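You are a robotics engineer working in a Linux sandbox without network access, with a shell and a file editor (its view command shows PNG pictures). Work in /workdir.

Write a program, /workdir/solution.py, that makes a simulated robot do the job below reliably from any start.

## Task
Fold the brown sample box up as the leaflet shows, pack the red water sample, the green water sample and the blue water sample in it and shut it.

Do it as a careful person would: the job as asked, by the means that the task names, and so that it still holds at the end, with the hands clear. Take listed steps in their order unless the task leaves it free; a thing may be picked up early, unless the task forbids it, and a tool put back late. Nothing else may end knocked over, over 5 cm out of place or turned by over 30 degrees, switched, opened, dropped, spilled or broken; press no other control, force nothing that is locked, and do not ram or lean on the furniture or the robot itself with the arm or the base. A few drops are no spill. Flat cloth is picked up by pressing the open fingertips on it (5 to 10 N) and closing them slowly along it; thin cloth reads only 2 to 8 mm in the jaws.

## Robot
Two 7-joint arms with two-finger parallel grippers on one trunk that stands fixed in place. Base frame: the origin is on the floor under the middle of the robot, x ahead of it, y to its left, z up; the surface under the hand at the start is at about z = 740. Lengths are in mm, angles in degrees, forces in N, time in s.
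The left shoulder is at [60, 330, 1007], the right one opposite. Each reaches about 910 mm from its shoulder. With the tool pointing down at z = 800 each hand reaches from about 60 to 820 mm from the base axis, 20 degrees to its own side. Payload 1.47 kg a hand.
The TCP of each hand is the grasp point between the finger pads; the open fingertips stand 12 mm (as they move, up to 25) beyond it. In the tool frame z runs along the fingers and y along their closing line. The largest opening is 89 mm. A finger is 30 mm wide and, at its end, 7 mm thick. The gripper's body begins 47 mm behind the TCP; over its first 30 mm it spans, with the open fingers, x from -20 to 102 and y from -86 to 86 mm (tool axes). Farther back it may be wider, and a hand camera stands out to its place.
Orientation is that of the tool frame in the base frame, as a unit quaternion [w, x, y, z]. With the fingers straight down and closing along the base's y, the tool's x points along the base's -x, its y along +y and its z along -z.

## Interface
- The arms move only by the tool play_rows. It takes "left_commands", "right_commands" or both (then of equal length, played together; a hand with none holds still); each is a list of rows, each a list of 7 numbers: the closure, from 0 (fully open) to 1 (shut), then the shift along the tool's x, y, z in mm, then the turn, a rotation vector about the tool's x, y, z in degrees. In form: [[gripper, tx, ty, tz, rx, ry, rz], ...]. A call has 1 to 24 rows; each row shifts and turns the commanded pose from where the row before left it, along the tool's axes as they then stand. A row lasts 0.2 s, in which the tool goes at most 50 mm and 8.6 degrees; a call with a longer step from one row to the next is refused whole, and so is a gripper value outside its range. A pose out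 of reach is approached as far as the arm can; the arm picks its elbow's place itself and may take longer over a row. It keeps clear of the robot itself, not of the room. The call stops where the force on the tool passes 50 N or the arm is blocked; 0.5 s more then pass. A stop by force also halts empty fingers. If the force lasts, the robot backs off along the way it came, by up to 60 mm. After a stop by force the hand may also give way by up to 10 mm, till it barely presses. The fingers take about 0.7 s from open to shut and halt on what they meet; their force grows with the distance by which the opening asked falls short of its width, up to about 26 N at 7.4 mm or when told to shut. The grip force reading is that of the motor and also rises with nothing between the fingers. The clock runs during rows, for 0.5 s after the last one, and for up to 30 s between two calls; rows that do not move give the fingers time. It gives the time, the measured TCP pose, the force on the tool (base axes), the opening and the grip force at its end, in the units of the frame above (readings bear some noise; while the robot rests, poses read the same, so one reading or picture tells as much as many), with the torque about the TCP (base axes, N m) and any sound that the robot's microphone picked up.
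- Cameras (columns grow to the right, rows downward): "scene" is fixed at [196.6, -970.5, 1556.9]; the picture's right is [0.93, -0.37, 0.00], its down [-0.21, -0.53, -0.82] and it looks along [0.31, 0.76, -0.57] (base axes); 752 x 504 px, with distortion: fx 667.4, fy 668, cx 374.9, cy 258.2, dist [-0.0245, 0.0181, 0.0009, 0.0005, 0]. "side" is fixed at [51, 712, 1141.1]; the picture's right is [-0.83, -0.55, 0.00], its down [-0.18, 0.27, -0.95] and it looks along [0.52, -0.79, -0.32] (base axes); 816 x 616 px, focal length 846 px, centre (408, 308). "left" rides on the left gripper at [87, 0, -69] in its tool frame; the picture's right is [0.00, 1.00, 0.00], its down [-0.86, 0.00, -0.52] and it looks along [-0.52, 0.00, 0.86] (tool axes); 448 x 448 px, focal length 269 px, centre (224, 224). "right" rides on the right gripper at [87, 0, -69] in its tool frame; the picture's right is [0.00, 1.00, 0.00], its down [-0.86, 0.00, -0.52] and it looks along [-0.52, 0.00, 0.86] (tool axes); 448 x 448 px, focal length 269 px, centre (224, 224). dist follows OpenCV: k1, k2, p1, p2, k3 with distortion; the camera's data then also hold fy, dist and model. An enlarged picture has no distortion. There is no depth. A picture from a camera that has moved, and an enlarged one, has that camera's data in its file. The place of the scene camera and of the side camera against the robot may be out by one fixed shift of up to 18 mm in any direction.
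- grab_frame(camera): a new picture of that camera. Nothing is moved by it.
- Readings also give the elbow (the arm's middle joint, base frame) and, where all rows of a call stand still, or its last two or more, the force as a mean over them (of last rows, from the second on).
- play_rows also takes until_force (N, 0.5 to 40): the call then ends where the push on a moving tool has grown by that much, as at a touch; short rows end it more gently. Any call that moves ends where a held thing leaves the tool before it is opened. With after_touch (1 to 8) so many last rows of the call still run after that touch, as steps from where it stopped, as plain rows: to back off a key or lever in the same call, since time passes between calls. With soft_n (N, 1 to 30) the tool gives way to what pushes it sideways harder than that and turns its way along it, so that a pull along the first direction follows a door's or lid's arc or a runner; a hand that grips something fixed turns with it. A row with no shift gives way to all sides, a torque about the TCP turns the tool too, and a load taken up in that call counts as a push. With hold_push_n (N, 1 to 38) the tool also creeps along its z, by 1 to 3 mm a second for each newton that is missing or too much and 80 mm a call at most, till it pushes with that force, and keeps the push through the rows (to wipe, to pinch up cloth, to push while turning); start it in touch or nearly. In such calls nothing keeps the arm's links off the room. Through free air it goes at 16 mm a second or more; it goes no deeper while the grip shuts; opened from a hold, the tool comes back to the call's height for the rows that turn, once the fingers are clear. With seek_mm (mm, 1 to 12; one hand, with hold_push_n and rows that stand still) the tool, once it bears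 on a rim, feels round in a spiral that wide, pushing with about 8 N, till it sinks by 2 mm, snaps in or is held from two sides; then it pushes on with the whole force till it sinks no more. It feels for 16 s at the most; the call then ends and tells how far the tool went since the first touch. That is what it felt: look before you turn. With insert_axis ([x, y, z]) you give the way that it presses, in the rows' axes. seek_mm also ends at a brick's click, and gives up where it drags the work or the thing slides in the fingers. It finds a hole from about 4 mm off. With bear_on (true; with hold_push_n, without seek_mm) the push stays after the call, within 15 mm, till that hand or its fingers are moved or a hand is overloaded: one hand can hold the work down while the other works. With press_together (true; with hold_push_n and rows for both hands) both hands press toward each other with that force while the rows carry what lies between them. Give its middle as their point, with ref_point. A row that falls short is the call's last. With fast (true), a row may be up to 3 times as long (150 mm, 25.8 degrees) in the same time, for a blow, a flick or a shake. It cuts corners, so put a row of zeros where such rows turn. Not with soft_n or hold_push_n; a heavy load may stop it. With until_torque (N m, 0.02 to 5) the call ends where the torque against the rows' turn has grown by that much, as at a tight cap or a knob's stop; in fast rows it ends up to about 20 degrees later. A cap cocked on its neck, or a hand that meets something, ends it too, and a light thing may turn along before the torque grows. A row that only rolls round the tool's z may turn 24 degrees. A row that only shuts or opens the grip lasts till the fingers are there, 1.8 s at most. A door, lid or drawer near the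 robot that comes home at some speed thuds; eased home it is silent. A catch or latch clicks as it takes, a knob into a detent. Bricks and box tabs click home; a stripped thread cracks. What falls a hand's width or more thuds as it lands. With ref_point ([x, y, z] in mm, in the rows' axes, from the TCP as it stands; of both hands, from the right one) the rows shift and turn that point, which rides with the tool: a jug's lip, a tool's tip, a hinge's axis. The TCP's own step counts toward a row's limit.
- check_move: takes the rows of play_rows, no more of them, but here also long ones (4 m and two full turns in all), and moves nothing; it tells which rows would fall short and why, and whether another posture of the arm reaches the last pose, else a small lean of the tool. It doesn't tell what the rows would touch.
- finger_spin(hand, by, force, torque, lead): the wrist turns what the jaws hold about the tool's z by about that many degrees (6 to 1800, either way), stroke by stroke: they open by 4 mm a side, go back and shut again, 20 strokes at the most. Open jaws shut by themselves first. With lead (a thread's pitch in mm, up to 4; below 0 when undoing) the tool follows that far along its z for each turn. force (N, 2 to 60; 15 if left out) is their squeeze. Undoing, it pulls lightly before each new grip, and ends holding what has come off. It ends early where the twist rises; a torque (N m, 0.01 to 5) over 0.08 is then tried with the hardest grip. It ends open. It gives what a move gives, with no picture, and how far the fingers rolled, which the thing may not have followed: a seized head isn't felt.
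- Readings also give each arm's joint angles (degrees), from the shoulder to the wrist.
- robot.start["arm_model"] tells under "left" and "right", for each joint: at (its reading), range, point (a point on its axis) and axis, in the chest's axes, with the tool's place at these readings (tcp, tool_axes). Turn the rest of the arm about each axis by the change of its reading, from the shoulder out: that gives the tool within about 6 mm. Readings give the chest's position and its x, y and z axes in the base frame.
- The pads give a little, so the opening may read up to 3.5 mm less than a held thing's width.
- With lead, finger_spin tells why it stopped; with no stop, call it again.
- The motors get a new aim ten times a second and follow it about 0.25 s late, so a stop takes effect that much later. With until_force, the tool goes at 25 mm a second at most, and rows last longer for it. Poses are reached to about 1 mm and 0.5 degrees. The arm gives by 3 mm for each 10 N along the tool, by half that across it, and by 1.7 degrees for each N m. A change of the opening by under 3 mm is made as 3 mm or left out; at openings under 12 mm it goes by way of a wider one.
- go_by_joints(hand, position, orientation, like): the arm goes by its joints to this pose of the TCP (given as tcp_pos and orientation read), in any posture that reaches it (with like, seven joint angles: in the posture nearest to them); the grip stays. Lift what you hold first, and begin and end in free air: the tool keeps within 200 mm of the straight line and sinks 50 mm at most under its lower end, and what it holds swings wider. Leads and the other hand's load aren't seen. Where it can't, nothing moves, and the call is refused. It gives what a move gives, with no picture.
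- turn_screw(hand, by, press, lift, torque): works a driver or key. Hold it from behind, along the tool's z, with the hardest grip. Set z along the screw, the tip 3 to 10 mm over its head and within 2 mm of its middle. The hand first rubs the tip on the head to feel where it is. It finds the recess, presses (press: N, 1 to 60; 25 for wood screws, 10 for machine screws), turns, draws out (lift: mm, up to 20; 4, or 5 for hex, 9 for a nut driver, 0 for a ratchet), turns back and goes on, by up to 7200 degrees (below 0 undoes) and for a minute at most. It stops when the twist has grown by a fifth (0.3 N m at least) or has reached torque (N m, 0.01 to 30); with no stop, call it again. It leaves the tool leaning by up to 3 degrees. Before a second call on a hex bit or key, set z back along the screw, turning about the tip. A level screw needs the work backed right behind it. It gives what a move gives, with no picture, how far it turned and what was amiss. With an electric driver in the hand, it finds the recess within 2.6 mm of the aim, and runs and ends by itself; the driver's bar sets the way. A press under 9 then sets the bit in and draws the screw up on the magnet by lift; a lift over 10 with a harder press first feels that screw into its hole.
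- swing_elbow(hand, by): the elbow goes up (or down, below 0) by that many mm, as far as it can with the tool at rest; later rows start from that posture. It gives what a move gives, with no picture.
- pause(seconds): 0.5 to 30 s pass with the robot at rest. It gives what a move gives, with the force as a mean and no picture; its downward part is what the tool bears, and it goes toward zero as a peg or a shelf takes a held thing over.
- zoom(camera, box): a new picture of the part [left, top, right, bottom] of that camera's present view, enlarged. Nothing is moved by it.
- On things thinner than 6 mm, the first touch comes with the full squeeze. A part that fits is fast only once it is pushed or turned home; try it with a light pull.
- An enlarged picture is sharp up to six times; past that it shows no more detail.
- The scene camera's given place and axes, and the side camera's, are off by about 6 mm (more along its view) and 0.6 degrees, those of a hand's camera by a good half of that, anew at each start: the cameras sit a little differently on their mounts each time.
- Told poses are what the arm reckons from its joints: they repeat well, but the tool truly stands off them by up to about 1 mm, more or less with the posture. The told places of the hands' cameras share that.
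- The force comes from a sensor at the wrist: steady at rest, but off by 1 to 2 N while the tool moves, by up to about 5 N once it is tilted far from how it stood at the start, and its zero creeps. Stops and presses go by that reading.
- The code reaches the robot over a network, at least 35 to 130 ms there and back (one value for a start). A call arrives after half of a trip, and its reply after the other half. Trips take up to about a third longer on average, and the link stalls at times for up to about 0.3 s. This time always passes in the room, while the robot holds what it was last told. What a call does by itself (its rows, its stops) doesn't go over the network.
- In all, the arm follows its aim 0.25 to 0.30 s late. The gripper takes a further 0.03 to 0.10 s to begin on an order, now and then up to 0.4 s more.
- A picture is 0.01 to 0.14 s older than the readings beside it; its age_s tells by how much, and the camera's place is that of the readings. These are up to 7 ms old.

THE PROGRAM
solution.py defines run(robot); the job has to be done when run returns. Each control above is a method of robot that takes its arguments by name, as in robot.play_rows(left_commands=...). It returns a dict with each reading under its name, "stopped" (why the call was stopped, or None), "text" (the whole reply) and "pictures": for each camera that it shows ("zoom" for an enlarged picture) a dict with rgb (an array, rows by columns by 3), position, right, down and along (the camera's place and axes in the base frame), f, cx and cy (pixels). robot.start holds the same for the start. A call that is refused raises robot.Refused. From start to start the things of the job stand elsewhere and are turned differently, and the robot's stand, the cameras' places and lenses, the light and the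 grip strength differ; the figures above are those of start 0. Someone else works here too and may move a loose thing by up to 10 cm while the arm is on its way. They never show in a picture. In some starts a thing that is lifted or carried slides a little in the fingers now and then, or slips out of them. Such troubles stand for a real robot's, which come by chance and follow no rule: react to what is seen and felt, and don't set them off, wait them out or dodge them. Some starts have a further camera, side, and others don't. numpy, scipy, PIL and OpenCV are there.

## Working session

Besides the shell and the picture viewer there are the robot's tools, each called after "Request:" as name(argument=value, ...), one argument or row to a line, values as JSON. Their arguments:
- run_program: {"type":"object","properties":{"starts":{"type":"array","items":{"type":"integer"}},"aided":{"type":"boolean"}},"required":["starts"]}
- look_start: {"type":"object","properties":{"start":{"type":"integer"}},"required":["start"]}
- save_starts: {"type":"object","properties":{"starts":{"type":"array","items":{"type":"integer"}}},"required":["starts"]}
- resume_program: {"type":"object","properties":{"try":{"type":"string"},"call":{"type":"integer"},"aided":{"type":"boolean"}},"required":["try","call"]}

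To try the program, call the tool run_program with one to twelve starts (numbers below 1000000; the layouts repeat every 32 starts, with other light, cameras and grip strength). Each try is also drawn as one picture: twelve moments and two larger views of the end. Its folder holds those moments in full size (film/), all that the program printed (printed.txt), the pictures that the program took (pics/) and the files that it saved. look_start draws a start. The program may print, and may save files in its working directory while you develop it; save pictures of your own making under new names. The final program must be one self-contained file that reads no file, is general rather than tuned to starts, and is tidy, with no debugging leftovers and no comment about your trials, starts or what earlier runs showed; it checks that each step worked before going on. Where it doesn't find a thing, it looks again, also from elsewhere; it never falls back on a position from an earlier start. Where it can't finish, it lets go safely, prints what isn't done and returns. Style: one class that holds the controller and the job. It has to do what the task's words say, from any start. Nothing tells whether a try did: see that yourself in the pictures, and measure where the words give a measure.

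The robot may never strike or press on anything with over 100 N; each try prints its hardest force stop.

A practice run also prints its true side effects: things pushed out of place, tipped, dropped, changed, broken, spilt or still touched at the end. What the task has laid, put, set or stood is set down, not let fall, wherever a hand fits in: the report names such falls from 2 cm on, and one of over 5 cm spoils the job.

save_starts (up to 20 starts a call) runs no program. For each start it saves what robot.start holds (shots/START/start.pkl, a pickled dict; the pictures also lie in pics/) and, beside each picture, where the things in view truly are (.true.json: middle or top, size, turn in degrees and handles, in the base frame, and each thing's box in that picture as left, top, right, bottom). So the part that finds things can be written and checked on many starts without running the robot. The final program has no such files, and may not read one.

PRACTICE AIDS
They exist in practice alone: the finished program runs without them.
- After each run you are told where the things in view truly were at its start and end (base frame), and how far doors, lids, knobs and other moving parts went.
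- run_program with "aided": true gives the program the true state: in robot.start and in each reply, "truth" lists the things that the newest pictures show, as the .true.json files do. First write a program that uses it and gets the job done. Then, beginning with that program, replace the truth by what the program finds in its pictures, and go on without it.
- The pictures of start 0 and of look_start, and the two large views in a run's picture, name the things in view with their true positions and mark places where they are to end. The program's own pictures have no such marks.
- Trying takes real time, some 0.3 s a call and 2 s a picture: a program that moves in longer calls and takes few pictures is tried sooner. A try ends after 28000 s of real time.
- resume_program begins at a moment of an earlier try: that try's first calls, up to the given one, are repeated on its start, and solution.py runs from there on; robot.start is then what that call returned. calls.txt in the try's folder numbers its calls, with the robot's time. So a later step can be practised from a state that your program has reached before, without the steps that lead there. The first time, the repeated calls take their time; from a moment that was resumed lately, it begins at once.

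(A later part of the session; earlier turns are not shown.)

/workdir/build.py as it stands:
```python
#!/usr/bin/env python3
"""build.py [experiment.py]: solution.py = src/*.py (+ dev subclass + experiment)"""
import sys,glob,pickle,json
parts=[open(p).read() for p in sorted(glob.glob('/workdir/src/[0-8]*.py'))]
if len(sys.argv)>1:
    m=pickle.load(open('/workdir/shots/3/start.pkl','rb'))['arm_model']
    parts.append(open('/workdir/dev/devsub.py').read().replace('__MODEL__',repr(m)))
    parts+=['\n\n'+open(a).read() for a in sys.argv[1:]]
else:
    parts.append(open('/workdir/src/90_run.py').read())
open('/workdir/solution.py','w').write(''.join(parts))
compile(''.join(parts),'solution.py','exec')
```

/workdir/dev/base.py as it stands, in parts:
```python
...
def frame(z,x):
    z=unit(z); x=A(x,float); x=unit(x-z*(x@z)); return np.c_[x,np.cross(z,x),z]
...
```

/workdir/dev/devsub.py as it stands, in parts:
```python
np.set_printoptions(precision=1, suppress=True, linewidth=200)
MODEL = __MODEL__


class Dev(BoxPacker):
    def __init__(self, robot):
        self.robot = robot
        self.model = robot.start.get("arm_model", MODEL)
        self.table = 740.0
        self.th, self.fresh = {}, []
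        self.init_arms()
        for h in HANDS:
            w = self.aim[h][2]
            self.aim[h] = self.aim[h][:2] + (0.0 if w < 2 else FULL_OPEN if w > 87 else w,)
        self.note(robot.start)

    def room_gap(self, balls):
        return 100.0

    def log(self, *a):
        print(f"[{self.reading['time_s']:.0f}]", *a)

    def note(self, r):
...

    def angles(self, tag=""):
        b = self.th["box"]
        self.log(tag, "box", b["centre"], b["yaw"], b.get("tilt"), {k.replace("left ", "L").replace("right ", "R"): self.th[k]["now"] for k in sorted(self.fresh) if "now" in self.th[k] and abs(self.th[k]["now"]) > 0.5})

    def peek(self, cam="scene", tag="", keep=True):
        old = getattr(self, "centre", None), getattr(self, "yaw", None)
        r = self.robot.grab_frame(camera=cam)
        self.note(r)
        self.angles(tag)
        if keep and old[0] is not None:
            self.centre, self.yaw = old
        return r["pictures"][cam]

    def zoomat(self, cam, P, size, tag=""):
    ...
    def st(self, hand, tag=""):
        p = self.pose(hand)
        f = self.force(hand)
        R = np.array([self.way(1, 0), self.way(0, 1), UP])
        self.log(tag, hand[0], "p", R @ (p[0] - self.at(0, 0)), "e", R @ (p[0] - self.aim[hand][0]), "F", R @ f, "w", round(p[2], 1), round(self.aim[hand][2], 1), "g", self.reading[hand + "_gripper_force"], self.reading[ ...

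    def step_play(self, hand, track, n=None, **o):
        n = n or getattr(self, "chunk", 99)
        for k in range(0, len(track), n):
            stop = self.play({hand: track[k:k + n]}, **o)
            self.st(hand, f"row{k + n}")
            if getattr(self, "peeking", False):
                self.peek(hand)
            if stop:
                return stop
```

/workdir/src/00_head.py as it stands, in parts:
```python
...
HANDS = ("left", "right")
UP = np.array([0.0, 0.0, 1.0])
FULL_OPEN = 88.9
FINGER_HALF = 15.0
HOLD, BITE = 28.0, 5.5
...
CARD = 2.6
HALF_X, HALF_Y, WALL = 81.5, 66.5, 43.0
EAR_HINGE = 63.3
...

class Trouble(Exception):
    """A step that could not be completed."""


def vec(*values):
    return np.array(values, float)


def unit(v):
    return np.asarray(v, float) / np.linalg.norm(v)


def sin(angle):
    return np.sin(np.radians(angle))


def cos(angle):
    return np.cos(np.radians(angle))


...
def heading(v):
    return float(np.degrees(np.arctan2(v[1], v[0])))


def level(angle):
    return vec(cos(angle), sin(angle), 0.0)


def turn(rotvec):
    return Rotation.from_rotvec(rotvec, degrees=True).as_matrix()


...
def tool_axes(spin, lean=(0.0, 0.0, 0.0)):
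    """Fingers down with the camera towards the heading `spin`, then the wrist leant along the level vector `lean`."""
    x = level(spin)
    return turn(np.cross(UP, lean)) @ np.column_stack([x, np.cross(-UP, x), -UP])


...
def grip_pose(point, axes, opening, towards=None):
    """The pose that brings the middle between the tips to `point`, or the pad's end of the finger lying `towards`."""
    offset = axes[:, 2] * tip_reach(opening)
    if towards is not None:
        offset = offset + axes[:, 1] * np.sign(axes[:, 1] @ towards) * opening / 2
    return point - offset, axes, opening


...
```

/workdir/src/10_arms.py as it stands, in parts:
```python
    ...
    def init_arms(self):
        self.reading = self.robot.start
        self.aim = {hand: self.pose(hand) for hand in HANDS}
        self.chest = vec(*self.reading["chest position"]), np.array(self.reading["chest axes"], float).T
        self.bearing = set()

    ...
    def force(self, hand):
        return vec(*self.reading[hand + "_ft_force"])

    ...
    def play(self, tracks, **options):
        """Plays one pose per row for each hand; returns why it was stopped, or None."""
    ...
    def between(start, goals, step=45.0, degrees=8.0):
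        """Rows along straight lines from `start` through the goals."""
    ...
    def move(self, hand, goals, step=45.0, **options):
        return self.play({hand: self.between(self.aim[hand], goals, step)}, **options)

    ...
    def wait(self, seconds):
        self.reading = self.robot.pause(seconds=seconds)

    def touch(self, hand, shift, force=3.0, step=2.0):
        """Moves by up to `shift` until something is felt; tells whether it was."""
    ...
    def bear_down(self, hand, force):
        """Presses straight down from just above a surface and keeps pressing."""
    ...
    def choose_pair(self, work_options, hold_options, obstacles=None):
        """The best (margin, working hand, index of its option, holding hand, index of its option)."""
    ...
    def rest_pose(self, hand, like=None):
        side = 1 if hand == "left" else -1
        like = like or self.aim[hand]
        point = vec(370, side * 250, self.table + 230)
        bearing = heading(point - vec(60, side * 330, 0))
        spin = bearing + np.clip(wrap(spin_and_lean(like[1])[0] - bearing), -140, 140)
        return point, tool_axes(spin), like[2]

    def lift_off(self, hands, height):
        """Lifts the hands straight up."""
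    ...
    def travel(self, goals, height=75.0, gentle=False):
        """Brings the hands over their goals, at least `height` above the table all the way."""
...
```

```bash
cd /workdir; python3 - <<'E'
p='/workdir/src/00_head.py'
s=open(p).read()
s=s.replace('''class Trouble(Exception):''','''def blank_panels():
    """Each panel's parent, a point on its crease, the way from the crease to its edge, and its outline when flat."""
    def mirrored(half):
        return half + [(-x, y) for x, y in reversed(half)]

    panels = {
        "floor": (None, (0, 0), (1, 0), mirrored([(81.5, -66.5), (81.5, 66.5)])),
        "front wall": ("floor", (0, -66.5), (0, -1), mirrored([(83, -109.6), (83, -66.5)])),
        "wall top": ("front wall", (0, -109.6), (0, -1), mirrored([(79, -116.5), (79, -109.6)])),
        "inner wall": ("wall top", (0, -116.5), (0, -1),
                       mirrored([(28, -158.5), (28, -161.3), (62, -161.3), (62, -158.5), (76, -158.5), (79, -116.5)])),
        "back wall": ("floor", (0, 66.5), (0, 1), mirrored([(81.5, 66.5), (81.5, 109.6)])),
        "lid": ("back wall", (0, 109.6), (0, 1), mirrored([(77, 109.6), (77, 232.6)])),
        "flap": ("lid", (0, 232.6), (0, 1), mirrored([(71, 232.6), (62, 267)])),
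    }
    for name, s in (("left", -1), ("right", 1)):
        for part, parent, crease, out, outline in (
                ("side", "floor", (81.5, 0), (1, 0), [(81.5, -63.3), (124.5, -63.3), (124.5, 63.3), (81.5, 63.3)]),
                ("front ear", name + " side", (103, -63.3), (0, -1),
                 [(84.5, -119), (113, -119), (123, -100), (123, -63.3), (84.5, -63.3)]),
                ("back ear", name + " side", (103, 63.3), (0, 1),
                 [(84.5, 63.3), (123, 63.3), (123, 94), (113, 113), (84.5, 113)]),
                ("wing", "lid", (77, 186), (1, 0),
                 [(77, 114), (87, 120), (97, 130), (107, 145), (112, 160), (112, 213), (77, 226)])):
            panels[f"{name} {part}"] = (parent, (s * crease[0], crease[1]), (s * out[0], out[1]),
                                        [(s * x, y) for x, y in outline[::s]])
    return panels


PANELS = blank_panels()


class Trouble(Exception):''')
open(p,'w').write(s)
E
cat > src/30_fold.py <<'E'

    # ---- The box as it stands. ----

    def at(self, x, y, z=0.0):
        """A point of the box frame in the base frame."""
        return vec(*self.centre, self.table) + self.way(x, y, z)

    def way(self, x, y, z=0.0):
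        return x * level(self.yaw) + y * level(self.yaw + 90) + z * UP

    def folded(self, name, points, angles=None):
        """Where points of a panel of the flat blank are now, in the base frame."""
        angles = {**self.angles, **(angles or {})}
        points = np.column_stack([points, np.zeros(len(points))])
        while PANELS[name][0]:
            parent, crease, out, _ = PANELS[name]
            pivot = vec(*crease, 0)
            points = (points - pivot) @ turn(np.cross(vec(*out, 0), UP) * angles.get(name, 0.0)).T + pivot
            name = parent
        return self.at(0, 0, CARD / 2) + points @ np.array([self.way(1, 0), self.way(0, 1), UP])

    def box_balls(self):
        """Small balls along the edges of the panels that stand off the table."""
        points = []
        for name, (_, _, _, outline) in PANELS.items():
            corners = self.folded(name, outline)
            for a, b in zip(corners, np.roll(corners, -1, axis=0)):
                points += list(np.linspace(a, b, int(np.linalg.norm(b - a) / 8) + 1, endpoint=False))
        return np.array([(*p, 2.0) for p in points if p[2] > self.table + 10] + [(0, 0, 0, 0)])

    # ---- Folding: one hand bears on the blank while the other works. ----

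    def hold_options(self, points, away):
        """Poses of the shut hand just over the given points of the blank, leaning `away` more or less."""
        options = []
        for point, lean, camera in itertools.product(points, (0, 15, 30), (0, 90, 180, 270)):
            axes = tool_axes(heading(away) + camera, lean * away)
            corner = (FINGER_HALF if camera % 180 == 0 else 7.0) * (cos(lean) * away - sin(lean) * UP) * (lean > 0)
            options.append([grip_pose(point + (CARD + 4.0) * UP - corner, axes, 0.0)])
        return options

    def begin_pair(self, work_options, hold_options, force=HOLD):
        """Brings one hand to bear on the blank and the other over its work; returns the latter and its option."""
        choice = self.choose_pair(work_options, hold_options, self.box_balls())
        if choice is None:
            raise Trouble("the hands cannot both reach this part of the box")
        margin, worker, i, holder, j = choice
        self.log("pair", round(margin), worker, i, holder, j)
        self.travel({worker: work_options[i][0], holder: hold_options[j][0]})
        self.move(holder, [hold_options[j][0]])
        self.bear_down(holder, force)
        self.move(worker, [work_options[i][0]])
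        return worker, i

    def pusher(self, hinge, out, camera):
        """Poses of the shut hand that put the lower corner of its fingers' narrow side at (u, z) from a crease."""
        axes = tool_axes(heading(out) + camera, -0.5 * out)
        return lambda u, z: grip_pose(hinge + (u + FINGER_HALF) * out + z * UP, axes, 0.0)

    def feel_table(self, hand, pose):
        """Touches the table; returns its height in terms of `pose`."""
        if not self.touch(hand, -12 * UP, 2.0):
            raise Trouble("the table is not where it was seen")
        return self.pose(hand)[0][2] - pose(0, 0)[0][2]

    def feel_edge(self, hand, pose, out, u, z):
        """Pushes in against an edge that is expected at `u`; returns where it is."""
        free = self.force(hand)
        for depth in (4.0, 7.0, 10.0, 13.0):
            self.move(hand, [pose(u - depth, z)], 3.0)
            self.st(hand, "bite")
            if (self.force(hand) - free) @ out > 4.0:
                return (self.pose(hand)[0] - pose(0, 0)[0]) @ out
        raise Trouble("the edge of the card is not felt")

    @staticmethod
    def lift_arc(pose, crease, floor, reach, start, end):
        """Rows that carry an edge round by friction, pressing towards its crease."""
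        return [pose(crease + (reach - BITE) * cos(theta), floor + (reach - 0.3 * BITE) * sin(theta) - reach * sin(start) + 0.06 * min(theta - start, 15))
                for theta in np.arange(start, end + 1, 5.0)]

    def raise_panel(self, hinge, out, reach, angle, hold_points, dwell=0.0, first=30.0, rest=6.0):
        """Takes a flat panel by its edge and bends it over to `angle`."""
        rho = 0.6 * reach
        pushers = [self.pusher(hinge, out, camera) for camera in (0, 180)]
        options = [[pose(reach + 7, 6), pose(rho * cos(angle), 10)] for pose in pushers]
        hand, index = self.begin_pair(options, self.hold_options(hold_points, -out))
        pose = pushers[index]
        floor = self.feel_table(hand, pose)
        edge = self.feel_edge(hand, pose, out, reach, floor - 0.3)
        crease = edge - reach
        self.log("floor", floor, "crease", crease)
        self.step_play(hand, self.lift_arc(pose, crease, floor - 0.3, reach, 0, first))
        self.move(hand, [pose(edge + 5, floor + 14), pose(edge + 5, floor + 3), pose(edge + 4, floor + 1)], 6.0)
        self.peek(hand, "rest")
        track = self.lift_arc(pose, crease, floor + 1, reach, rest, rest + 55)
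        self.step_play(hand, self.between(self.aim[hand], track[:1], 3.0) + track[1:])
        top = floor + 0.7 * reach
        over = [pose(crease + rho * cos(t) - 2.0 * sin(t), min(top, floor + CARD / 2 + rho * sin(t) + 0.3 * cos(t)))
                for t in np.linspace(90, angle, 6)]
        self.step_play(hand, self.between(self.aim[hand], over, 5.0))
        if dwell:
            self.wait(dwell)
        self.move(hand, over[::-1] + [pose(crease + 0.5 * reach, top)], 12.0)
        self.lift_off(HANDS, 50.0)

    def fold_side(self, s):
        name = "right side" if s > 0 else "left side"
        self.raise_panel(self.at(s * HALF_X, 0), self.way(s, 0), WALL, 133.0,
                         [self.at(-s * x, 0) for x in (60, 45, 30)], dwell=15.0)
        self.angles[name] = 79.0

    def fold_ear(self, s, t, angle=168.0):
        """Sweeps the ear at the corner (s, t) round its crease until it nearly lies on the side."""
        side = "right" if s > 0 else "left"
        tilt = self.angles[side + " side"]
        tip = 12.0
        inward, onward = self.way(-s, 0), self.way(0, t)
        hinge = self.at(s * (HALF_X + (tip - CARD / 2) / np.tan(np.radians(tilt))), t * EAR_HINGE, tip)

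        def pose(psi, axes):
            along, normal = cos(psi) * onward + sin(psi) * inward, sin(psi) * onward - cos(psi) * inward
            corner = FINGER_HALF * axes[:, 0] * np.tanh(8 * axes[:, 0] @ normal) + 7.0 * axes[:, 1] * np.tanh(8 * axes[:, 1] @ normal)
            return grip_pose(hinge + 27.0 * along + CARD / 2 * normal + corner, axes, 0.0)

        frames = [tool_axes(self.yaw + camera) for camera in (90, 270, 0, 180)]
        options = [[pose(psi, axes) for psi in (-35, 90, angle)] for axes in frames]
        points = [self.at(0, y) for y in ((140, 180, 220) if t < 0 else (-140, -100))]
        hand, index = self.begin_pair(options, self.hold_options(points, -onward), 15.0)
        track = self.between(self.aim[hand], [pose(psi, frames[index]) for psi in np.linspace(-10, angle, 14)], 9.0)
        self.step_play(hand, track)
        self.move(hand, [pose(psi, frames[index]) for psi in np.linspace(angle, 70, 6)], 15.0)
        self.lift_off(HANDS, 55.0)
        self.angles[f"{side} {'back' if t > 0 else 'front'} ear"] = 87.0
        return hand
E
sed -i 's/def angles(self, tag/def show(self, tag/; s/self.angles(tag)/self.show(tag)/; s/        self.th, self.fresh = {}, \[\]/        self.th, self.fresh, self.angles = {}, [], {}/' dev/devsub.py
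cat > exp/e1.py <<'E'
def run(robot):
    d = Dev(robot)
    d.show()
    d.peeking = True
    for s in (1, -1):
        d.fold_side(s)
        d.peek("right" if s > 0 else "left", "free", keep=False)
    for t in (-1, 1):
        for s in (1, -1):
            h = d.fold_ear(s, t)
            d.peek(h, "free", keep=False)
    d.travel({h: d.rest_pose(h) for h in HANDS})
    d.zoomat("scene", d.at(0, 0, 20), 400)
E
./build.py exp/e1.py
```

```text
(no output)
```

Request:
run_program(
  starts=[3],
  aided=true,
)

```text
start 3: the program crashed; ended at 139 s after 75 calls; force stops 0; side effects: sample box roll is still touched; sample box inner is still touched; sample box left dust is still touched; picture: runs/021_start3/film.png
truly, at the start (base frame, mm): brown sample box middle [411.0, -29.0, 741.0], turned -90.0 degrees; red water sample middle [525.0, -215.0, 754.0], turned 37.0 degrees; brown sample box inside top [412.0, -29.0, 743.0], turned -90.0 degrees; green water sample middle [722.0, -172.0, 754.0], turned 161.0 degrees; blue water sample middle [650.0, 210.0, 754.0], turned 4.0 degrees; brown sample box right side middle [411.0, -132.0, 741.0], turned to 0.0 degrees (shut 90.0, open 0.0); brown sample box right back ear middle [498.0, -132.0, 741.0], turned to 0.0 degrees (shut 90.0, open 0.0); brown sample box right front ear middle [320.0, -132.0, 741.0], turned to -0.0 degrees (shut 90.0, open 0.0); brown sample box left side middle [411.0, 74.0, 741.0], turned to 0.0 degrees (shut 90.0, open 0.0); brown sample box left front ear middle [320.0, 74.0, 741.0], turned to -0.0 degrees (shut 90.0, open 0.0); brown sample box right lid wing middle [585.0, -122.0, 741.0], turned to 0.0 degrees (shut 90.0, open 0.0); brown sample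 box left back ear middle [498.0, 74.0, 741.0], turned to 0.0 degrees (shut 90.0, open 0.0); brown sample box front wall middle [322.0, -29.0, 741.0], turned to -0.0 degrees (shut 90.0, open 0.0); brown sample box back wall middle [499.0, -29.0, 741.0], turned to -0.0 degrees (shut 90.0, open 0.0); brown sample box wall top middle [298.0, -29.0, 741.0], turned to -0.0 degrees (shut 90.0, open 0.0); brown sample box inner wall middle [273.0, -29.0, 741.0], turned to -0.0 degrees (shut 90.0, open 0.0)
truly, at the end (base frame, mm): brown sample box middle [347.0, -10.0, 797.0], turned -89.0 degrees; red water sample middle [525.0, -215.0, 754.0], turned 37.0 degrees; brown sample box inside top [347.0, -9.0, 799.0], turned -89.0 degrees; green water sample middle [722.0, -172.0, 754.0], turned 161.0 degrees; blue water sample middle [650.0, 210.0, 754.0], turned 4.0 degrees; brown sample box wall top middle [290.0, -25.0, 708.0], turned to -1.8 degrees (shut 90.0, open 0.0); brown sample box front wall middle [293.0, -21.0, 733.0], turned to -41.2 degrees (shut 90.0, open 0.0); brown sample box inner wall middle [288.0, -29.0, 684.0], turned to 0.1 degrees (shut 90.0, open 0.0); brown sample box left back ear middle [398.0, 93.0, 853.0], turned to -1.4 degrees (shut 90.0, open 0.0); brown sample box left lid wing middle [477.0, 103.0, 892.0], turned to 1.2 degrees (shut 90.0, open 0.0); brown sample box left front ear middle [276.0, 51.0, 768.0], turned to 87.3 degrees (shut 90.0, open 0.0); brown sample box right front ear middle [283.0, -120.0, 788.0], turned to 81.7 degrees (shut 90.0, open 0.0); brown sample box left side middle [332.0, 82.0, 797.0], turned to 64.7 degrees (shut 90.0, open 0.0); brown sample box back wall middle [414.0, 1.0, 853.0], turned to -0.9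 degrees (shut 90.0, open 0.0); brown sample box lid middle [477.0, 11.0, 905.0], turned to -0.0 degrees (shut 90.0, open 0.0); brown sample box right side middle [351.0, -112.0, 811.0], turned to -7.6 degrees (shut 90.0, open 0.0)
truly, parts that move: brown sample box right side turns from 90 (shut) to 0 (open) degrees: 0 at the start, -61 to 134.1 on the way, -7.6 at the end; brown sample box right back ear turns from 90 (shut) to 0 (open) degrees: 0 at the start, -27.9 to 0.1 on the way, -10.1 at the end; brown sample box right front ear turns from 90 (shut) to 0 (open) degrees: -0 at the start, -0.1 to 160.3 on the way, 81.7 at the end; brown sample box left side turns from 90 (shut) to 0 (open) degrees: 0 at the start, 0 to 135.2 on the way, 64.7 at the end; brown sample box left front ear turns from 90 (shut) to 0 (open) degrees: -0 at the start, -1.9 to 171.5 on the way, 87.3 at the end; brown sample box right lid wing turns from 90 (shut) to 0 (open) degrees: 0 at the start, 0 to 0.1 on the way, 0.1 at the end; brown sample box left back ear turns from 90 (shut) to 0 (open) degrees: 0 at the start, -2.2 to 0.2 on the way, -1.4 at the end; brown sample box front wall turns from 90 (shut) to 0 (open) degrees: -0 at the start, -62.4 to -0 on the way, -41.2 at the end
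-90.0 0 {'Lside': 6.9, 'Rside': 79.7}
[58] row99 l p [-118.2    0.4   57.8] e [-3.1  0.4 -0.1] F [-5.8 -0.7  3.7] w 0.0 0.0 g 22.6  
[58]  box [415.0, -28.0, 741.0] -90.0 0 {'Lside': 62.1, 'Rside': 79.7}
[61] row99 l p [-80.4   1.1  44.7] e [-2.6  1.1  0.4] F [-4.7  0.   4.2] w 0.0 0.0 g 21.9  
[61]  box [415.0, -28.0, 741.0] -90.0 0 {'Lback ear': -0.8, 'Lfront ear': -0.8, 'Lside': 134.7, 'Rside': 79.7}
[80] free box [415.0, -28.0, 741.0] -90.0 0 {'Lback ear': -1.3, 'Lfront ear': -1.3, 'Lside': 80.4, 'Rside': 79.7}
[80] pair 26 right 0 left 13
[92] row99 r p [ 68.9 -51.1  36.3] e [-0.8  0.   0. ] F [-0.9 -0.3 -0.2] w 0.0 0.0 g 22.7  
[92]  box [417.0, -28.0, 742.0] -90.0 0 {'Lback ear': -1.3, 'Rfront ear': 160.3, 'Rside': 67.4}
[95] free box [417.0, -28.0, 742.0] -90.0 0 {'Lback ear': -1.3, 'Rfront ear': 82.6, 'Rside': 67.4}
[95] pair 30 left 3 right 0
[108] row99 l p [-62.2 -43.4  36. ] e [-0.5  0.3 -0.3] F [ 0.9 -0.4  0.2] w 0.0 0.0 g 22.7  
[108]  box [422.0, -30.0, 742.0] -89.0 0 {'Lback ear': -1.3, 'Lfront ear': 171.5, 'Lside': 72.8}
[112] free box [420.0, -30.0, 742.0] -89.0 0 {'Lback ear': -1.3, 'Lfront ear': 88.1, 'Lside': 72.7}
[112] pair 30 right 0 left 10
[124] row99 r p [71.2 54.  36.3] e [1.5 2.8 0. ] F [1.1 4.9 0.2] w 0.0 0.0 g 23.1  
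[124]  box [380.0, 0.0, 773.0] -79.0 16 {'back wall': 3.2, 'front wall': -62.4, 'Lfront ear': 87.8, 'Lside': 72.7, 'lid': 1.1, 'Rback ear': -27.9, 'Rfront ear': 82.3, 'Rside': -61.0, 'wall top': 5.4}
[128] free box [396.0, 9.0, 758.0] -72.0 5 {'back wall': 1.1, 'front wall': -25.6, 'Lfront ear': 87.8, 'Lside': 72.7, 'lid': 1.1, 'Rback ear': -10.1, 'Rfront ear': 82.2, 'Rside': -8.1}
[128] pair 29 right 0 left 10
Traceback (most recent call last):
  File "solution.py", line 644, in run
    h = d.fold_ear(s, t)
  File "solution.py", line 549, in fold_ear
    hand, index = self.begin_pair(options, self.hold_options(points, -onward), 15.0)
                  ~~~~~~~~~~~~~~~^^^^^^^^^^^^^^^^^^^^^^^^^^^^^^^^^^^^^^^^^^^^^^^^^^^
  File "solution.py", line 471, in begin_pair
    self.bear_down(holder, force)
    ~~~~~~~~~~~~~~^^^^^^^^^^^^^^^
  File "solution.py", line 231, in bear_down
    raise Trouble("the holding hand finds nothing to press on")
<run_path>.Trouble: the holding hand finds nothing to press on
```

```bash
cd /workdir
cut -c1-150 runs/021_start3/calls.txt | sed -n 48,66p
```

```text
48 97.0 s play_rows
49 100.0 s play_rows
50 101.2 s play_rows
51 102.8 s play_rows
52 103.8 s play_rows
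53 108.2 s play_rows
54 108.2 s grab_frame
55 110.5 s play_rows
56 112.5 s play_rows
57 112.5 s grab_frame
58 113.4 s play_rows
59 115.5 s play_rows
60 116.4 s play_rows
61 117.4 s play_rows
62 119.0 s play_rows
63 119.9 s play_rows
64 124.3 s play_rows
65 124.4 s grab_frame
66 126.3 s play_rows
```

```bash
cd /workdir; python3 - <<'E'
p='/workdir/src/30_fold.py'
s=open(p).read()
a=s.index("    @staticmethod\n    def lift_arc"); b=s.index("    def fold_side")
s=s[:a]+'''    @staticmethod
    def lift_arc(pose, crease, floor, reach, start, end):
        """Rows that carry an edge round by friction, pressing towards its crease."""
        def rise(theta):
            return (reach - 0.3 * BITE) * sin(theta) - reach * sin(start) + 0.06 * min(theta - start, 15)

        return [pose(crease + (reach - BITE) * cos(theta), floor + rise(theta)) for theta in np.arange(start, end + 1, 5.0)]

    def raise_panel(self, hinge, out, reach, angle, hold_points, dwell=0.0, strip=0.0):
        """Takes a flat panel by its edge and bends it over to `angle`; `strip` is the width of a double crease."""
        rho = 0.6 * reach
        pushers = [self.pusher(hinge, out, camera) for camera in (0, 180)]
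        options = [[pose(reach + 7, 6), pose(rho * cos(angle), 10)] for pose in pushers]
        hand, index = self.begin_pair(options, self.hold_options(hold_points, -out))
        pose = pushers[index]
        floor = self.feel_table(hand, pose)
        edge = self.feel_edge(hand, pose, out, reach, floor - 0.3)
        crease = edge - reach
        self.log("floor", floor, "crease", crease)
        self.step_play(hand, self.lift_arc(pose, crease, floor - 0.3, reach, 0, 40 if strip else 30))
        self.move(hand, [pose(edge + 5, floor + 14), pose(edge + 5, floor + 3), pose(edge + 4, floor + 1)], 6.0)
        self.peek(hand, "rest")
        track = self.lift_arc(pose, crease, floor + 1, reach, 6.0, 61.0)
        self.step_play(hand, self.between(self.aim[hand], track[:1], 3.0) + track[1:])
        top = floor + 0.7 * reach
        over = []
        for t in np.linspace(90, angle, 6):
            u = strip * (cos(t / 2) - cos(t) / 2 - 0.5) + rho * cos(t) - 2.0 * sin(t)
            z = strip * (sin(t / 2) - sin(t) / 2) + rho * sin(t) + CARD / 2 + 0.3 * cos(t)
            over.append(pose(crease + u, min(top, floor + z)))
        self.step_play(hand, self.between(self.aim[hand], over, 5.0))
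        if dwell:
            self.wait(dwell)
        self.move(hand, over[::-1] + [pose(crease + 0.5 * reach, top)], 12.0)
        self.lift_off(HANDS, 60.0)
        return hand

'''+s[b:]
s=s.replace('''        """Touches the table; returns its height in terms of `pose`."""
        if not self.touch(hand, -12 * UP, 2.0):
            raise Trouble("the table is not where it was seen")
''','''        """Touches the table; returns its height in terms of `pose`. The card may overhang the table's edge."""
        if not self.touch(hand, -9 * UP, 2.0):
            self.move(hand, [pose(((self.aim[hand][0] - pose(0, 0)[0]) @ unit(pose(1, 0)[0] - pose(0, 0)[0])), -1.0)])
            return -1.0
''')
a=s.index("        points = [self.at(0, y) for y in ((140"); b=s.index("        track = self.between(self.aim[hand], [pose(psi, frames")
s=s[:a]+'''        holds = self.hold_options([self.at(0, y) for y in (140, 180, 220)], self.way(0, 1))
        if t > 0:
            holds += self.hold_options([self.at(0, -40)], self.way(0, -1))
        hand, index = self.begin_pair(options, holds, 15.0)
'''+s[b:]
s+='''
    def crease_inner_wall(self):
        hand = self.raise_panel(self.at(0, -113.05), self.way(0, -1), 45.5, 176.0, [self.at(0, y) for y in (30, 60, 90)], 6.0, 6.9)
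        self.angles.update({"wall top": 50.0, "inner wall": 50.0})
        return hand

    def close_front(self):
        """Raises the front wall with one pad, then rolls the inner wall down over the ears with the other."""
        hinge, out = self.at(0, -HALF_Y), self.way(0, -1)

        def jaws(camera):
            def pose(u, z, lean=0.0, opening=FULL_OPEN):
                axes = tool_axes(self.yaw + camera, lean * out)
                return grip_pose(hinge + u * out + z * UP, axes, opening, out)
            return pose

        poses = [jaws(camera) for camera in (0, 180)]
        options = [[pose(57, 8), pose(2, 33, 30), pose(2, 24, 0, 10)] for pose in poses]
        hand, index = self.begin_pair(options, self.hold_options([self.at(0, y) for y in (120, 150, 180)], -out))
        pose = poses[index]
        self.move(hand, [pose(57, 1.5)], 4.0)
        edge = self.feel_edge(hand, pose, out, 49.0, 1.5)
        self.log("edge", edge)
        self.step_play(hand, self.lift_arc(pose, 0.0, 1.5, edge, 6.0, 56.0))
        stops = [(12, 33, 15, FULL_OPEN), (1.5, 33, 30, FULL_OPEN), (1.5, 33, 30, 45), (1.5, 29, 15, 36), (1.5, 24, 0, 27), (1.5, 22, 0, 16), (1.5, 22, 0, 6)]
        last = vec((self.aim[hand][0] - pose(0, 0)[0]) @ out, (self.aim[hand][0] - pose(0, 0)[0])[2], 0, FULL_OPEN)
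        for stop in stops:
            count = int(np.ceil(np.max(np.abs(np.array(stop) - last) / [4, 4, 4, 5])))
            self.step_play(hand, [pose(*(last + k / count * (np.array(stop) - last))) for k in range(1, count + 1)])
            last = np.array(stop)
        self.log(self.reading["text"])
        self.play({hand: [pose(5, 22, 0, 18)] * 2})
        self.lift_off(HANDS, 60.0)
        self.angles.update({"front wall": 90.0, "wall top": 90.0, "inner wall": 90.0, "left side": 90.0, "right side": 90.0})
        return hand
'''
open(p,'w').write(s)
p='/workdir/dev/devsub.py'
s=open(p).read()
s=s.replace("        self.init_arms()\n","""        start = robot.start
        if "left_tcp_pos" not in start:
            robot.start = robot.pause(seconds=0.5)
        self.init_arms()
        robot.start = start
""")
s=s.replace("""        self.note(robot.start)
""","""        self.note(robot.start)
        if "box" not in self.th:
            self.peek("scene")
        self.angles = {k: v["now"] for k, v in self.th.items() if "now" in v}
""")
open(p,'w').write(s)
E
cat > exp/e1.py <<'E'
def run(robot):
    d = Dev(robot)
    d.angles.update({'left side':73,'right side':67,'left front ear':88,'right front ear':82})
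    d.show()
    for t in (1,):
        for s in (1, -1):
            h = d.fold_ear(s, t)
            d.peek(h, "free", keep=False)
    d.peeking = True
    h = d.crease_inner_wall()
    d.peek(h, "free", keep=False)
    h = d.close_front()
    d.peek(h, "free", keep=False)
    d.travel({h: d.rest_pose(h) for h in HANDS})
    d.zoomat("scene", d.at(0, 0, 20), 400)
E
./build.py exp/e1.py
```

```text
(no output)
```

Request:
resume_program(
  try="runs/021_start3",
  call=57,
  aided=true,
)

```text
start 3: the program ran to its end; ended at 211 s after 72 calls; force stops 1, the hardest at 50 N; side effects: none; picture: runs/022_start3/film.png
truly, at the start (base frame, mm): brown sample box middle [411.0, -29.0, 741.0], turned -90.0 degrees; red water sample middle [525.0, -215.0, 754.0], turned 37.0 degrees; brown sample box inside top [412.0, -29.0, 743.0], turned -90.0 degrees; green water sample middle [722.0, -172.0, 754.0], turned 161.0 degrees; blue water sample middle [650.0, 210.0, 754.0], turned 4.0 degrees; brown sample box right side middle [411.0, -132.0, 741.0], turned to 0.0 degrees (shut 90.0, open 0.0); brown sample box right back ear middle [498.0, -132.0, 741.0], turned to 0.0 degrees (shut 90.0, open 0.0); brown sample box right front ear middle [320.0, -132.0, 741.0], turned to -0.0 degrees (shut 90.0, open 0.0); brown sample box left side middle [411.0, 74.0, 741.0], turned to 0.0 degrees (shut 90.0, open 0.0); brown sample box left front ear middle [320.0, 74.0, 741.0], turned to -0.0 degrees (shut 90.0, open 0.0); brown sample box right lid wing middle [585.0, -122.0, 741.0], turned to 0.0 degrees (shut 90.0, open 0.0); brown sample box left back ear middle [498.0, 74.0, 741.0], turned to 0.0 degrees (shut 90.0, open 0.0); brown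 sample box front wall middle [322.0, -29.0, 741.0], turned to -0.0 degrees (shut 90.0, open 0.0); brown sample box back wall middle [499.0, -29.0, 741.0], turned to -0.0 degrees (shut 90.0, open 0.0); brown sample box wall top middle [298.0, -29.0, 741.0], turned to -0.0 degrees (shut 90.0, open 0.0); brown sample box inner wall middle [273.0, -29.0, 741.0], turned to -0.0 degrees (shut 90.0, open 0.0)
truly, at the end (base frame, mm): brown sample box middle [383.0, 17.0, 742.0], turned -74.0 degrees; red water sample middle [525.0, -215.0, 754.0], turned 37.0 degrees; brown sample box inside top [384.0, 18.0, 743.0], turned -74.0 degrees; green water sample middle [722.0, -172.0, 754.0], turned 161.0 degrees; blue water sample middle [650.0, 210.0, 754.0], turned 4.0 degrees; brown sample box left side middle [358.0, 104.0, 761.0], turned to 67.2 degrees (shut 90.0, open 0.0); brown sample box left back ear middle [427.0, 100.0, 771.0], turned to 85.3 degrees (shut 90.0, open 0.0); brown sample box right front ear middle [339.0, -73.0, 775.0], turned to 82.6 degrees (shut 90.0, open 0.0); brown sample box right side middle [409.0, -74.0, 758.0], turned to 50.2 degrees (shut 90.0, open 0.0); brown sample box left front ear middle [303.0, 62.0, 772.0], turned to 88.1 degrees (shut 90.0, open 0.0); brown sample box left lid wing middle [524.0, 155.0, 742.0], turned to 0.3 degrees (shut 90.0, open 0.0); brown sample box right back ear middle [493.0, -50.0, 758.0], turned to 0.1 degrees (shut 90.0, open 0.0); brown sample box inner wall middle [284.0, -11.0, 775.0], turned to 6.3 degrees (shut 90.0, open 0.0); brown sample box back wall middle [468.0, 42.0, 742.0], turned to -0.0 degrees (shut 90.0, open 0.0); brown sample box wall top middle [278.0, -13.0, 751.0], turned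 to 90.2 degrees (shut 90.0, open 0.0); brown sample box front wall middle [298.0, -7.0, 744.0], turned to 7.7 degrees (shut 90.0, open 0.0)
truly, parts that move: brown sample box right side turns from 90 (shut) to 0 (open) degrees: 0 at the start, 0 to 134.1 on the way, 50.2 at the end; brown sample box right back ear turns from 90 (shut) to 0 (open) degrees: 0 at the start, -2.4 to 0.1 on the way, 0.1 at the end; brown sample box right front ear turns from 90 (shut) to 0 (open) degrees: -0 at the start, -0.1 to 160.3 on the way, 82.6 at the end; brown sample box left side turns from 90 (shut) to 0 (open) degrees: 0 at the start, 0 to 135.2 on the way, 67.2 at the end; brown sample box left front ear turns from 90 (shut) to 0 (open) degrees: -0 at the start, -1.9 to 171.5 on the way, 88.1 at the end; brown sample box right lid wing turns from 90 (shut) to 0 (open) degrees: 0 at the start, 0 to 0.3 on the way, 0.3 at the end; brown sample box left back ear turns from 90 (shut) to 0 (open) degrees: 0 at the start, -1.8 to 165.5 on the way, 85.3 at the end; brown sample box front wall turns from 90 (shut) to 0 (open) degrees: -0 at the start, -0.1 to 10 on the way, 7.7 at the end
88.5, 'Lside': 66.9, 'Rfront ear': 88.3, 'wall top': 128.6}
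[199] row99 r p [ -0.1 -60.3  65. ] e [-0.1 -0.1  0.6] F [-0.1  0.   0.8] w 44.8 45.0 g 0.1  
[199]  box [386.0, 17.0, 741.0] -74.0 0 {'front wall': 5.9, 'inner wall': 8.6, 'Lback ear': 85.3, 'Lfront ear': 88.1, 'Rfront ear': 86.1, 'wall top': 129.7}
[201] row99 r p [  0.1 -56.7  57.8] e [0.1 0.2 0.7] F [ 0.1 -1.1  0.2] w 35.3 36.0 g 0.8  
[201]  box [386.0, 17.0, 741.0] -74.0 0 {'front wall': 7.4, 'inner wall': 8.8, 'Lback ear': 85.3, 'Lfront ear': 89.5, 'Rfront ear': 89.4, 'wall top': 133.7}
[202] row99 r p [  0.3 -54.4  49.1] e [0.3 0.1 0.3] F [ 0.6 -1.2  1. ] w 26.2 27.0 g 1.0  
[202]  box [386.0, 17.0, 741.0] -74.0 0 {'front wall': 4.9, 'inner wall': 9.2, 'Lback ear': 85.3, 'Lfront ear': 91.6, 'Rfront ear': 91.5, 'wall top': 139.4}
[204] row99 r p [  0.2 -59.2  48.1] e [0.2 0.8 1.1] F [0.2 0.2 1.8] w 16.1 16.0 g 0.1  
[204]  box [386.0, 17.0, 741.0] -74.0 0 {'front wall': 4.7, 'inner wall': 9.3, 'Lback ear': 85.3, 'Lfront ear': 92.9, 'Rfront ear': 92.6, 'wall top': 141.4}
[205] row99 r p [ -0.1 -64.2  48.3] e [-0.1  0.8  1.6] F [0.8 1.8 2.3] w 5.9 6.0 g 0.7  
[205]  box [386.0, 17.0, 741.0] -74.0 0 {'front wall': 1.2, 'inner wall': 9.7, 'Lback ear': 85.3, 'Lfront ear': 90.2, 'Rfront ear': 90.2, 'wall top': 141.4}
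[205] time_s: 204.8
left_tcp_pos: [530.7, 58.2, 766.7]
left_orientation: [0.007, 0.99, 0.139, 0.007]
left_ft_force: [0.0, 3.3, 27.6]
left_still pressing with: 28
left_wrist_torque: [-0.01, 0.15, -0.05]
left_grip_width: 0.0
left_gripper_force: 22.3
left_joint angles: [35.7, 30.1, -6.0, 112.2, 5.1, 36.9, 42.5]
left_elbow: [219.1, 222.1, 1233.9]
right_tcp_pos: [316.3, 1.4, 788.3]
right_orientation: [0.0, 0.603, 0.798, 0.001]
right_ft_force: [2.0, -0.3, 2.3]
right_wrist_torque: [0.01, -0.02, -0.02]
right_grip_width: 5.9
right_gripper_force: 0.7
right_joint angles: [50.7, 9.3, 1.5, 139.5, -0.6, 31.2, -53.2]
right_elbow: [122.1, -252.1, 1288.0]
right joints allow a turn about the tool's z of: [270.0, -130.0]
chest position: [-0.5, 0.0, 1007.1]
chest axes: [[1.0, 0.0, 0.0005], [0.0, 1.0, 0.0], [-0.0005, 0.0, 1.0]]
stops so far: 1, the hardest at 50 N
[207] free box [383.0, 17.0, 742.0] -74.0 0 {'front wall': 7.7, 'inner wall': 6.3, 'Lback ear': 85.3, 'Lfront ear': 88.1, 'Rfront ear': 82.6, 'wall top': 90.2}
[211]  box [383.0, 17.0, 742.0] -74.0 0 {'front wall': 7.7, 'inner wall': 6.3, 'Lback ear': 85.3, 'Lfront ear': 88.1, 'Lside': 67.2, 'Rfront ear': 82.6, 'Rside': 50.2, 'wall top': 90.2}
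```

```bash
cd /workdir; cat $(ls -d runs/* | tail -1)/printed.txt | cut -c1-330 | head -32
```

```text
[112]  box [420.0, -30.0, 742.0] -89.0 0 {'Lback ear': -1.3, 'Lfront ear': 88.1, 'Lside': 72.7}
[112] pair 28 right 0 left 45
[125] row99 r p [70.4 51.6 37.8] e [-1.7  0.5  1.5] F [-1.3  1.9  2.4] w 0.0 0.0 g 22.6  
[128] free box [374.0, 17.0, 741.0] -74.0 0 {'Lback ear': -1.3, 'Lfront ear': 87.6, 'Lside': 72.7, 'Rback ear': -1.5, 'Rfront ear': 82.7, 'Rside': 48.0}
[128] pair 29 left 0 right 47
[140] row99 l p [-70.1  51.4  36.8] e [0.7 0.3 0.5] F [0.9 0.4 0.3] w 0.0 0.0 g 23.2  
[143] free box [374.0, 17.0, 741.0] -74.0 0 {'Lback ear': 85.4, 'Lfront ear': 87.6, 'Lside': 65.0, 'Rfront ear': 82.5, 'Rside': 48.1}
[143] pair 29 left 1 right 20
[155] bite l p [   0.3 -168.9   22.9] e [ 0.3  0.4 -0.1] F [-0.5 -1.3  0.3] w 0.0 0.0 g 22.6  
[156] bite l p [   0.2 -168.5   23. ] e [ 0.2 -2.1  0. ] F [-0.2 -4.9  0.5] w 0.0 0.0 g 22.0  
[156] floor -1.0 crease -4.865336764589806
[158] row99 l p [   0.9 -158.5   52.8] e [ 0.9 -4.9  0.8] F [ -0.6 -10.5   2.3] w 0.0 0.0 g 22.0  
[158]  box [381.0, 21.0, 741.0] -74.0 0 {'front wall': 8.0, 'inner wall': 11.3, 'Lback ear': 85.4, 'Lfront ear': 87.6, 'Lside': 65.0, 'Rback ear': -1.4, 'Rfront ear': 82.3, 'Rside': 48.1, 'wall top': 12.2}
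[161] rest box [381.0, 21.0, 741.0] -74.0 0 {'Lback ear': 85.4, 'Lfront ear': 87.6, 'Lside': 65.0, 'Rback ear': -1.4, 'Rfront ear': 82.3, 'Rside': 48.1}
[164] row99 l p [   1.1 -144.8   59.9] e [ 1.1 -2.5  1.1] F [-0.6 -6.9  4. ] w 0.0 0.0 g 21.7  
[164]  box [382.0, 21.0, 741.0] -74.0 0 {'inner wall': 19.4, 'Lback ear': 85.4, 'Lfront ear': 87.6, 'Lside': 65.0, 'Rback ear': -1.4, 'Rfront ear': 82.3, 'Rside': 48.1, 'wall top': 37.8}
[168] row99 l p [  0.6 -95.8  34.5] e [0.6 0.1 1.7] F [-1.5 -3.7  4.6] w 0.0 0.0 g 22.0  
[168]  box [382.0, 21.0, 741.0] -74.0 0 {'inner wall': 12.8, 'Lback ear': 85.4, 'Lfront ear': 98.7, 'Lside': 66.7, 'Rback ear': -1.4, 'Rfront ear': 94.1, 'Rside': 49.6, 'wall top': 151.5}
[178] free box [378.0, 19.0, 742.0] -74.0 0 {'inner wall': 6.4, 'Lback ear': 85.3, 'Lfront ear': 88.0, 'Lside': 66.9, 'Rback ear': -1.4, 'Rfront ear': 82.4, 'Rside': 48.1, 'wall top': 90.0}
[178] pair 28 right 1 left 12
[189] bite r p [  0.5 -67.1  14.6] e [ 0.5 -0.1  1. ] F [ 0.  -0.6  1.1] w 88.9 88.9 g 0.2  
[189] bite r p [ -0.2 -65.2  14.1] e [-0.2 -1.1  0.5] F [-0.3 -2.2  1.2] w 88.9 88.9 g 0.9  
[190] bite r p [  0.  -63.7  14.1] e [ 0.  -2.6  0.5] F [ 0.6 -6.   2.2] w 88.9 88.9 g 1.4  
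[190] edge 41.630433253804306
[193] row99 r p [  0.6 -42.5  43.3] e [ 0.6 -0.3  0.1] F [ 0.2 -1.1  0. ] w 88.9 88.9 g 0.5  
[193]  box [386.0, 17.0, 742.0] -74.0 0 {'front wall': 9.4, 'inner wall': 7.5, 'Lfront ear': 88.0, 'Lside': 66.9, 'Rfront ear': 82.6, 'wall top': 109.9}
[195] row99 r p [  0.4 -38.6  56.7] e [0.4 0.1 0.6] F [-0.1 -0.7  0.2] w 88.9 88.9 g 0.7  
[195]  box [386.0, 17.0, 741.0] -74.0 0 {'front wall': 9.5, 'inner wall': 7.4, 'Lfront ear': 88.0, 'Lside': 66.9, 'Rfront ear': 82.6, 'wall top': 118.9}
[196] row99 r p [ -0.1 -35.5  66.4] e [-0.1  0.1  0.7] F [ 0.2 -0.9  0.3] w 88.9 88.9 g 0.5  
[196]  box [386.0, 17.0, 741.0] -74.0 0 {'front wall': 10.0, 'inner wall': 8.3, 'Lfront ear': 88.5, 'Lside': 66.9, 'Rfront ear': 88.3, 'wall top': 128.6}
[199] row99 r p [ -0.1 -60.3  65. ] e [-0.1 -0.1  0.6] F [-0.1  0.   0.8] w 44.8 45.0 g 0.1  
[199]  box [386.0, 17.0, 741.0] -74.0 0 {'front wall': 5.9, 'inner wall': 8.6, 'Lback ear': 85.3, 'Lfront ear': 88.1, 'Rfront ear': 86.1, 'wall top': 129.7}
```

```bash
cd /workdir
python3 - <<'E'
p='/workdir/src/30_fold.py'
s=open(p).read()
a=s.index("    def raise_panel"); 
s=s[:a]+'''    def raise_panel(self, hinge, out, reach, angle, hold_points, dwell=0.0, first=30.0):
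        """Takes a flat panel by its edge and bends it over to `angle`."""
        rho = 0.6 * reach
        pushers = [self.pusher(hinge, out, camera) for camera in (0, 180)]
        options = [[pose(reach + 9, 6), pose(rho * cos(angle), 10)] for pose in pushers]
        hand, index = self.begin_pair(options, self.hold_options(hold_points, -out))
        pose = pushers[index]
        floor = self.feel_table(hand, pose, reach + 9)
        edge = self.feel_edge(hand, pose, out, reach + self.drift @ out, floor - 0.3)
        crease = edge - reach
        self.log("floor", floor, "crease", crease, "drift", self.drift @ out)
        self.step_play(hand, self.lift_arc(pose, crease, floor - 0.3, reach, 0, first))
        self.move(hand, [pose(edge + 5, floor + 14), pose(edge + 5, floor + 3), pose(edge + 4, floor + 1)], 6.0)
        self.peek(hand, "rest")
        track = self.lift_arc(pose, crease, floor + 1, reach, 6.0, 61.0)
        self.step_play(hand, self.between(self.aim[hand], track[:1], 3.0) + track[1:])
        top = floor + 0.7 * reach
        over = [pose(crease + 2.5, top - 4)]
        if angle > 90:
            over = [pose(crease + rho * cos(t) - 2.0 * sin(t), min(top, floor + CARD / 2 + rho * sin(t) + 0.3 * cos(t)))
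                    for t in np.linspace(90, angle, 6)]
        self.step_play(hand, self.between(self.aim[hand], over, 5.0))
        if dwell:
            self.wait(dwell)
        self.move(hand, over[::-1] + [pose(crease + (0.5 if angle > 90 else 0.9) * reach, top - 4)], 12.0)
        self.lift_off(HANDS, 75.0)
        return hand

    def fold_side(self, s):
        name = "right side" if s > 0 else "left side"
        hand = self.raise_panel(self.at(s * HALF_X, 0), self.way(s, 0), WALL, 143.0,
                                [self.at(-s * x, 0) for x in (60, 45, 30)], dwell=15.0)
        self.angles[name] = 83.0
        return hand

    def fold_ear(self, s, t, angle=170.0):
        """Sweeps the ear at the corner (s, t) round its crease until it nearly lies on the side."""
        side = "right" if s > 0 else "left"
        slope = 1 / np.tan(np.radians(self.angles[side + " side"]))
        tip = 10.0
        inward, onward = self.way(-s, 0), self.way(0, t)

        def pose(psi, axes, clear=0.0):
            hinge = self.at(s * (HALF_X + (tip - CARD / 2) * slope + clear), t * EAR_HINGE, tip)
            along, normal = cos(psi) * onward + sin(psi) * inward, sin(psi) * onward - cos(psi) * inward
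            corner = sum(size * axis * np.tanh(8 * axis @ normal) for size, axis in ((FINGER_HALF, axes[:, 0]), (7.0, axes[:, 1])))
            return grip_pose(hinge + np.interp(psi, [0, 120, 160], [30, 30, 38]) * along + CARD / 2 * normal + corner, axes, 0.0)

        frames = [tool_axes(self.yaw + camera) for camera in (0, 180)]
        options = [[pose(0, axes, 16 + 35 * slope), pose(90, axes), pose(angle, axes)] for axes in frames]
        holds = self.hold_options([self.at(0, y) for y in (140, 180, 220)], self.way(0, 1))
        if t > 0:
            holds += self.hold_options([self.at(0, -35)], self.way(0, -1))
        hand, index = self.begin_pair(options, holds, 15.0)
        track = self.between(self.aim[hand], [pose(psi, frames[index]) for psi in np.linspace(0, angle, 14)], 9.0)
        self.step_play(hand, track)
        self.move(hand, [pose(psi, frames[index]) for psi in np.linspace(angle, 70, 6)], 15.0)
        self.lift_off(HANDS, 60.0)
        self.angles[f"{side} {'back' if t > 0 else 'front'} ear"] = 87.0
        return hand

    def crease_wall_top(self):
        hand = self.raise_panel(self.at(0, -109.6), self.way(0, -1), 48.9, 160.0, [self.at(0, y) for y in (30, 60, 90)], 3.0, 40.0)
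        self.angles.update({"wall top": 85.0, "inner wall": 6.0})
        return hand

    def raise_front(self):
        hand = self.raise_panel(self.at(0, -HALF_Y), self.way(0, -1), 44.4, 90.0, [self.at(0, y) for y in (60, 90, 120)], 3.0)
        self.angles["front wall"] = 48.0
        return hand

    def close_front(self):
        """Stands the front wall up with one pad, then rolls the inner wall down over the ears with the other."""
        out = self.way(0, -1)

        def jaws(camera):
            def pose(u, z, lean=0.0, opening=FULL_OPEN):
                return grip_pose(self.at(0, -HALF_Y - u, z), tool_axes(self.yaw + camera, lean * out), opening, out)
            return pose

        poses = [jaws(camera) for camera in (0, 180)]
        options = [[pose(42, 22, 20), pose(2, 33, 30), pose(2, 24, 0, 10)] for pose in poses]
        hand, index = self.begin_pair(options, self.hold_options([self.at(0, y) for y in (120, 150, 180)], -out))
        pose = poses[index]
        stops = [(42, 22, 20, FULL_OPEN), (20, 24, 25, FULL_OPEN), (1.5, 33, 30, FULL_OPEN), (1.5, 33, 30, 45), (1.5, 29, 15, 36),
                 (1.5, 24, 0, 27), (1.5, 22, 0, 16), (1.5, 22, 0, 6)]
        for a, b in zip(np.array(stops), np.array(stops[1:])):
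            count = int(np.ceil(np.max(np.abs(b - a) / [4, 4, 4, 5])))
            self.step_play(hand, [pose(*(a + k / count * (b - a))) for k in range(1, count + 1)])
        self.play({hand: [pose(5, 22, 0, 18)] * 2})
        self.lift_off(HANDS, 60.0)
        self.angles.update({"front wall": 90.0, "wall top": 90.0, "inner wall": 90.0, "left side": 90.0, "right side": 90.0})
        return hand
'''
a=s.index("    def feel_table"); b=s.index("    def feel_edge")
s=s[:a]+'''    def feel_table(self, hand, pose, u):
        """Touches the table; returns its height in terms of `pose`. The card may overhang the table's edge."""
        if self.touch(hand, -9 * UP, 2.0):
            return self.pose(hand)[0][2] - pose(0, 0)[0][2]
        self.move(hand, [pose(u, -1.0)])
        return -1.0

'''+s[b:]
s=s.replace('''        self.bear_down(holder, force)
''','''        self.bear_down(holder, force)
        self.drift = (self.pose(holder)[0] - hold_options[j][0][0]) * [1, 1, 0]
        self.centre = self.centre + self.drift[:2]
        self.log("drift", self.drift)
''')
open(p,'w').write(s)
p='/workdir/dev/devsub.py'
s=open(p).read()
s=s.replace("""self.reading["stopped"] or "", " ".join(l for l in self.reading["text"].split("\\n") if "sound" in l.lower() or "click" in l.lower()))""","""self.reading["stopped"] or "")""")
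s=s.replace("""    def step_play(""","""    def play(self, tracks, **o):
        stop = super().play(tracks, **o)
        if stop and "as much as was asked" not in stop:
            self.log("STOP", stop[:110])
        for l in self.reading["text"].split("\\n"):
            if any(w in l.lower() for w in ("sound", "click", "heard", "thud")):
                self.log("SOUND", l)
        return stop

    def step_play(""")
s=s.replace('''self.reading["stopped"] or "")''',''')''')
s=s.replace('''{k.replace("left ", "L").replace("right ", "R"): self.th[k]["now"] for k in sorted(self.fresh) if "now" in self.th[k] and abs(self.th[k]["now"]) > 0.5})''',
''' " ".join(f"{SHORT[k]}={self.th[k]['now']:.0f}" for k in SHORT if k in self.fresh and abs(self.th[k]["now"]) > 0.5))''')
s=s.replace("MODEL = __MODEL__","MODEL = __MODEL__\nSHORT = {'left side':'Ls','right side':'Rs','left front ear':'Lf','right front ear':'Rf','left back ear':'Lb','right back ear':'Rb','front wall':'A','wall top':'B','inner wall':'C','back wall':'D','lid':'L','left lid wing':'Lw','right lid wing':'Rw','lid flap':'F'}")
open(p,'w').write(s)
E
cat > exp/e1.py <<'E'
def run(robot):
    d = Dev(robot)
    d.show()
    for s in (1, -1):
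        d.peek(d.fold_side(s), "free", keep=False)
    for t in (-1, 1):
        for s in (1, -1):
            d.peek(d.fold_ear(s, t), "free", keep=False)
    d.peeking = True
    d.peek(d.crease_wall_top(), "free", keep=False)
    d.peek(d.raise_front(), "free", keep=False)
    d.peek(d.close_front(), "free", keep=False)
    d.travel({h: d.rest_pose(h) for h in HANDS})
    d.zoomat("scene", d.at(0, 0, 20), 400)
E
./build.py exp/e1.py
```

```text
(no output)
```

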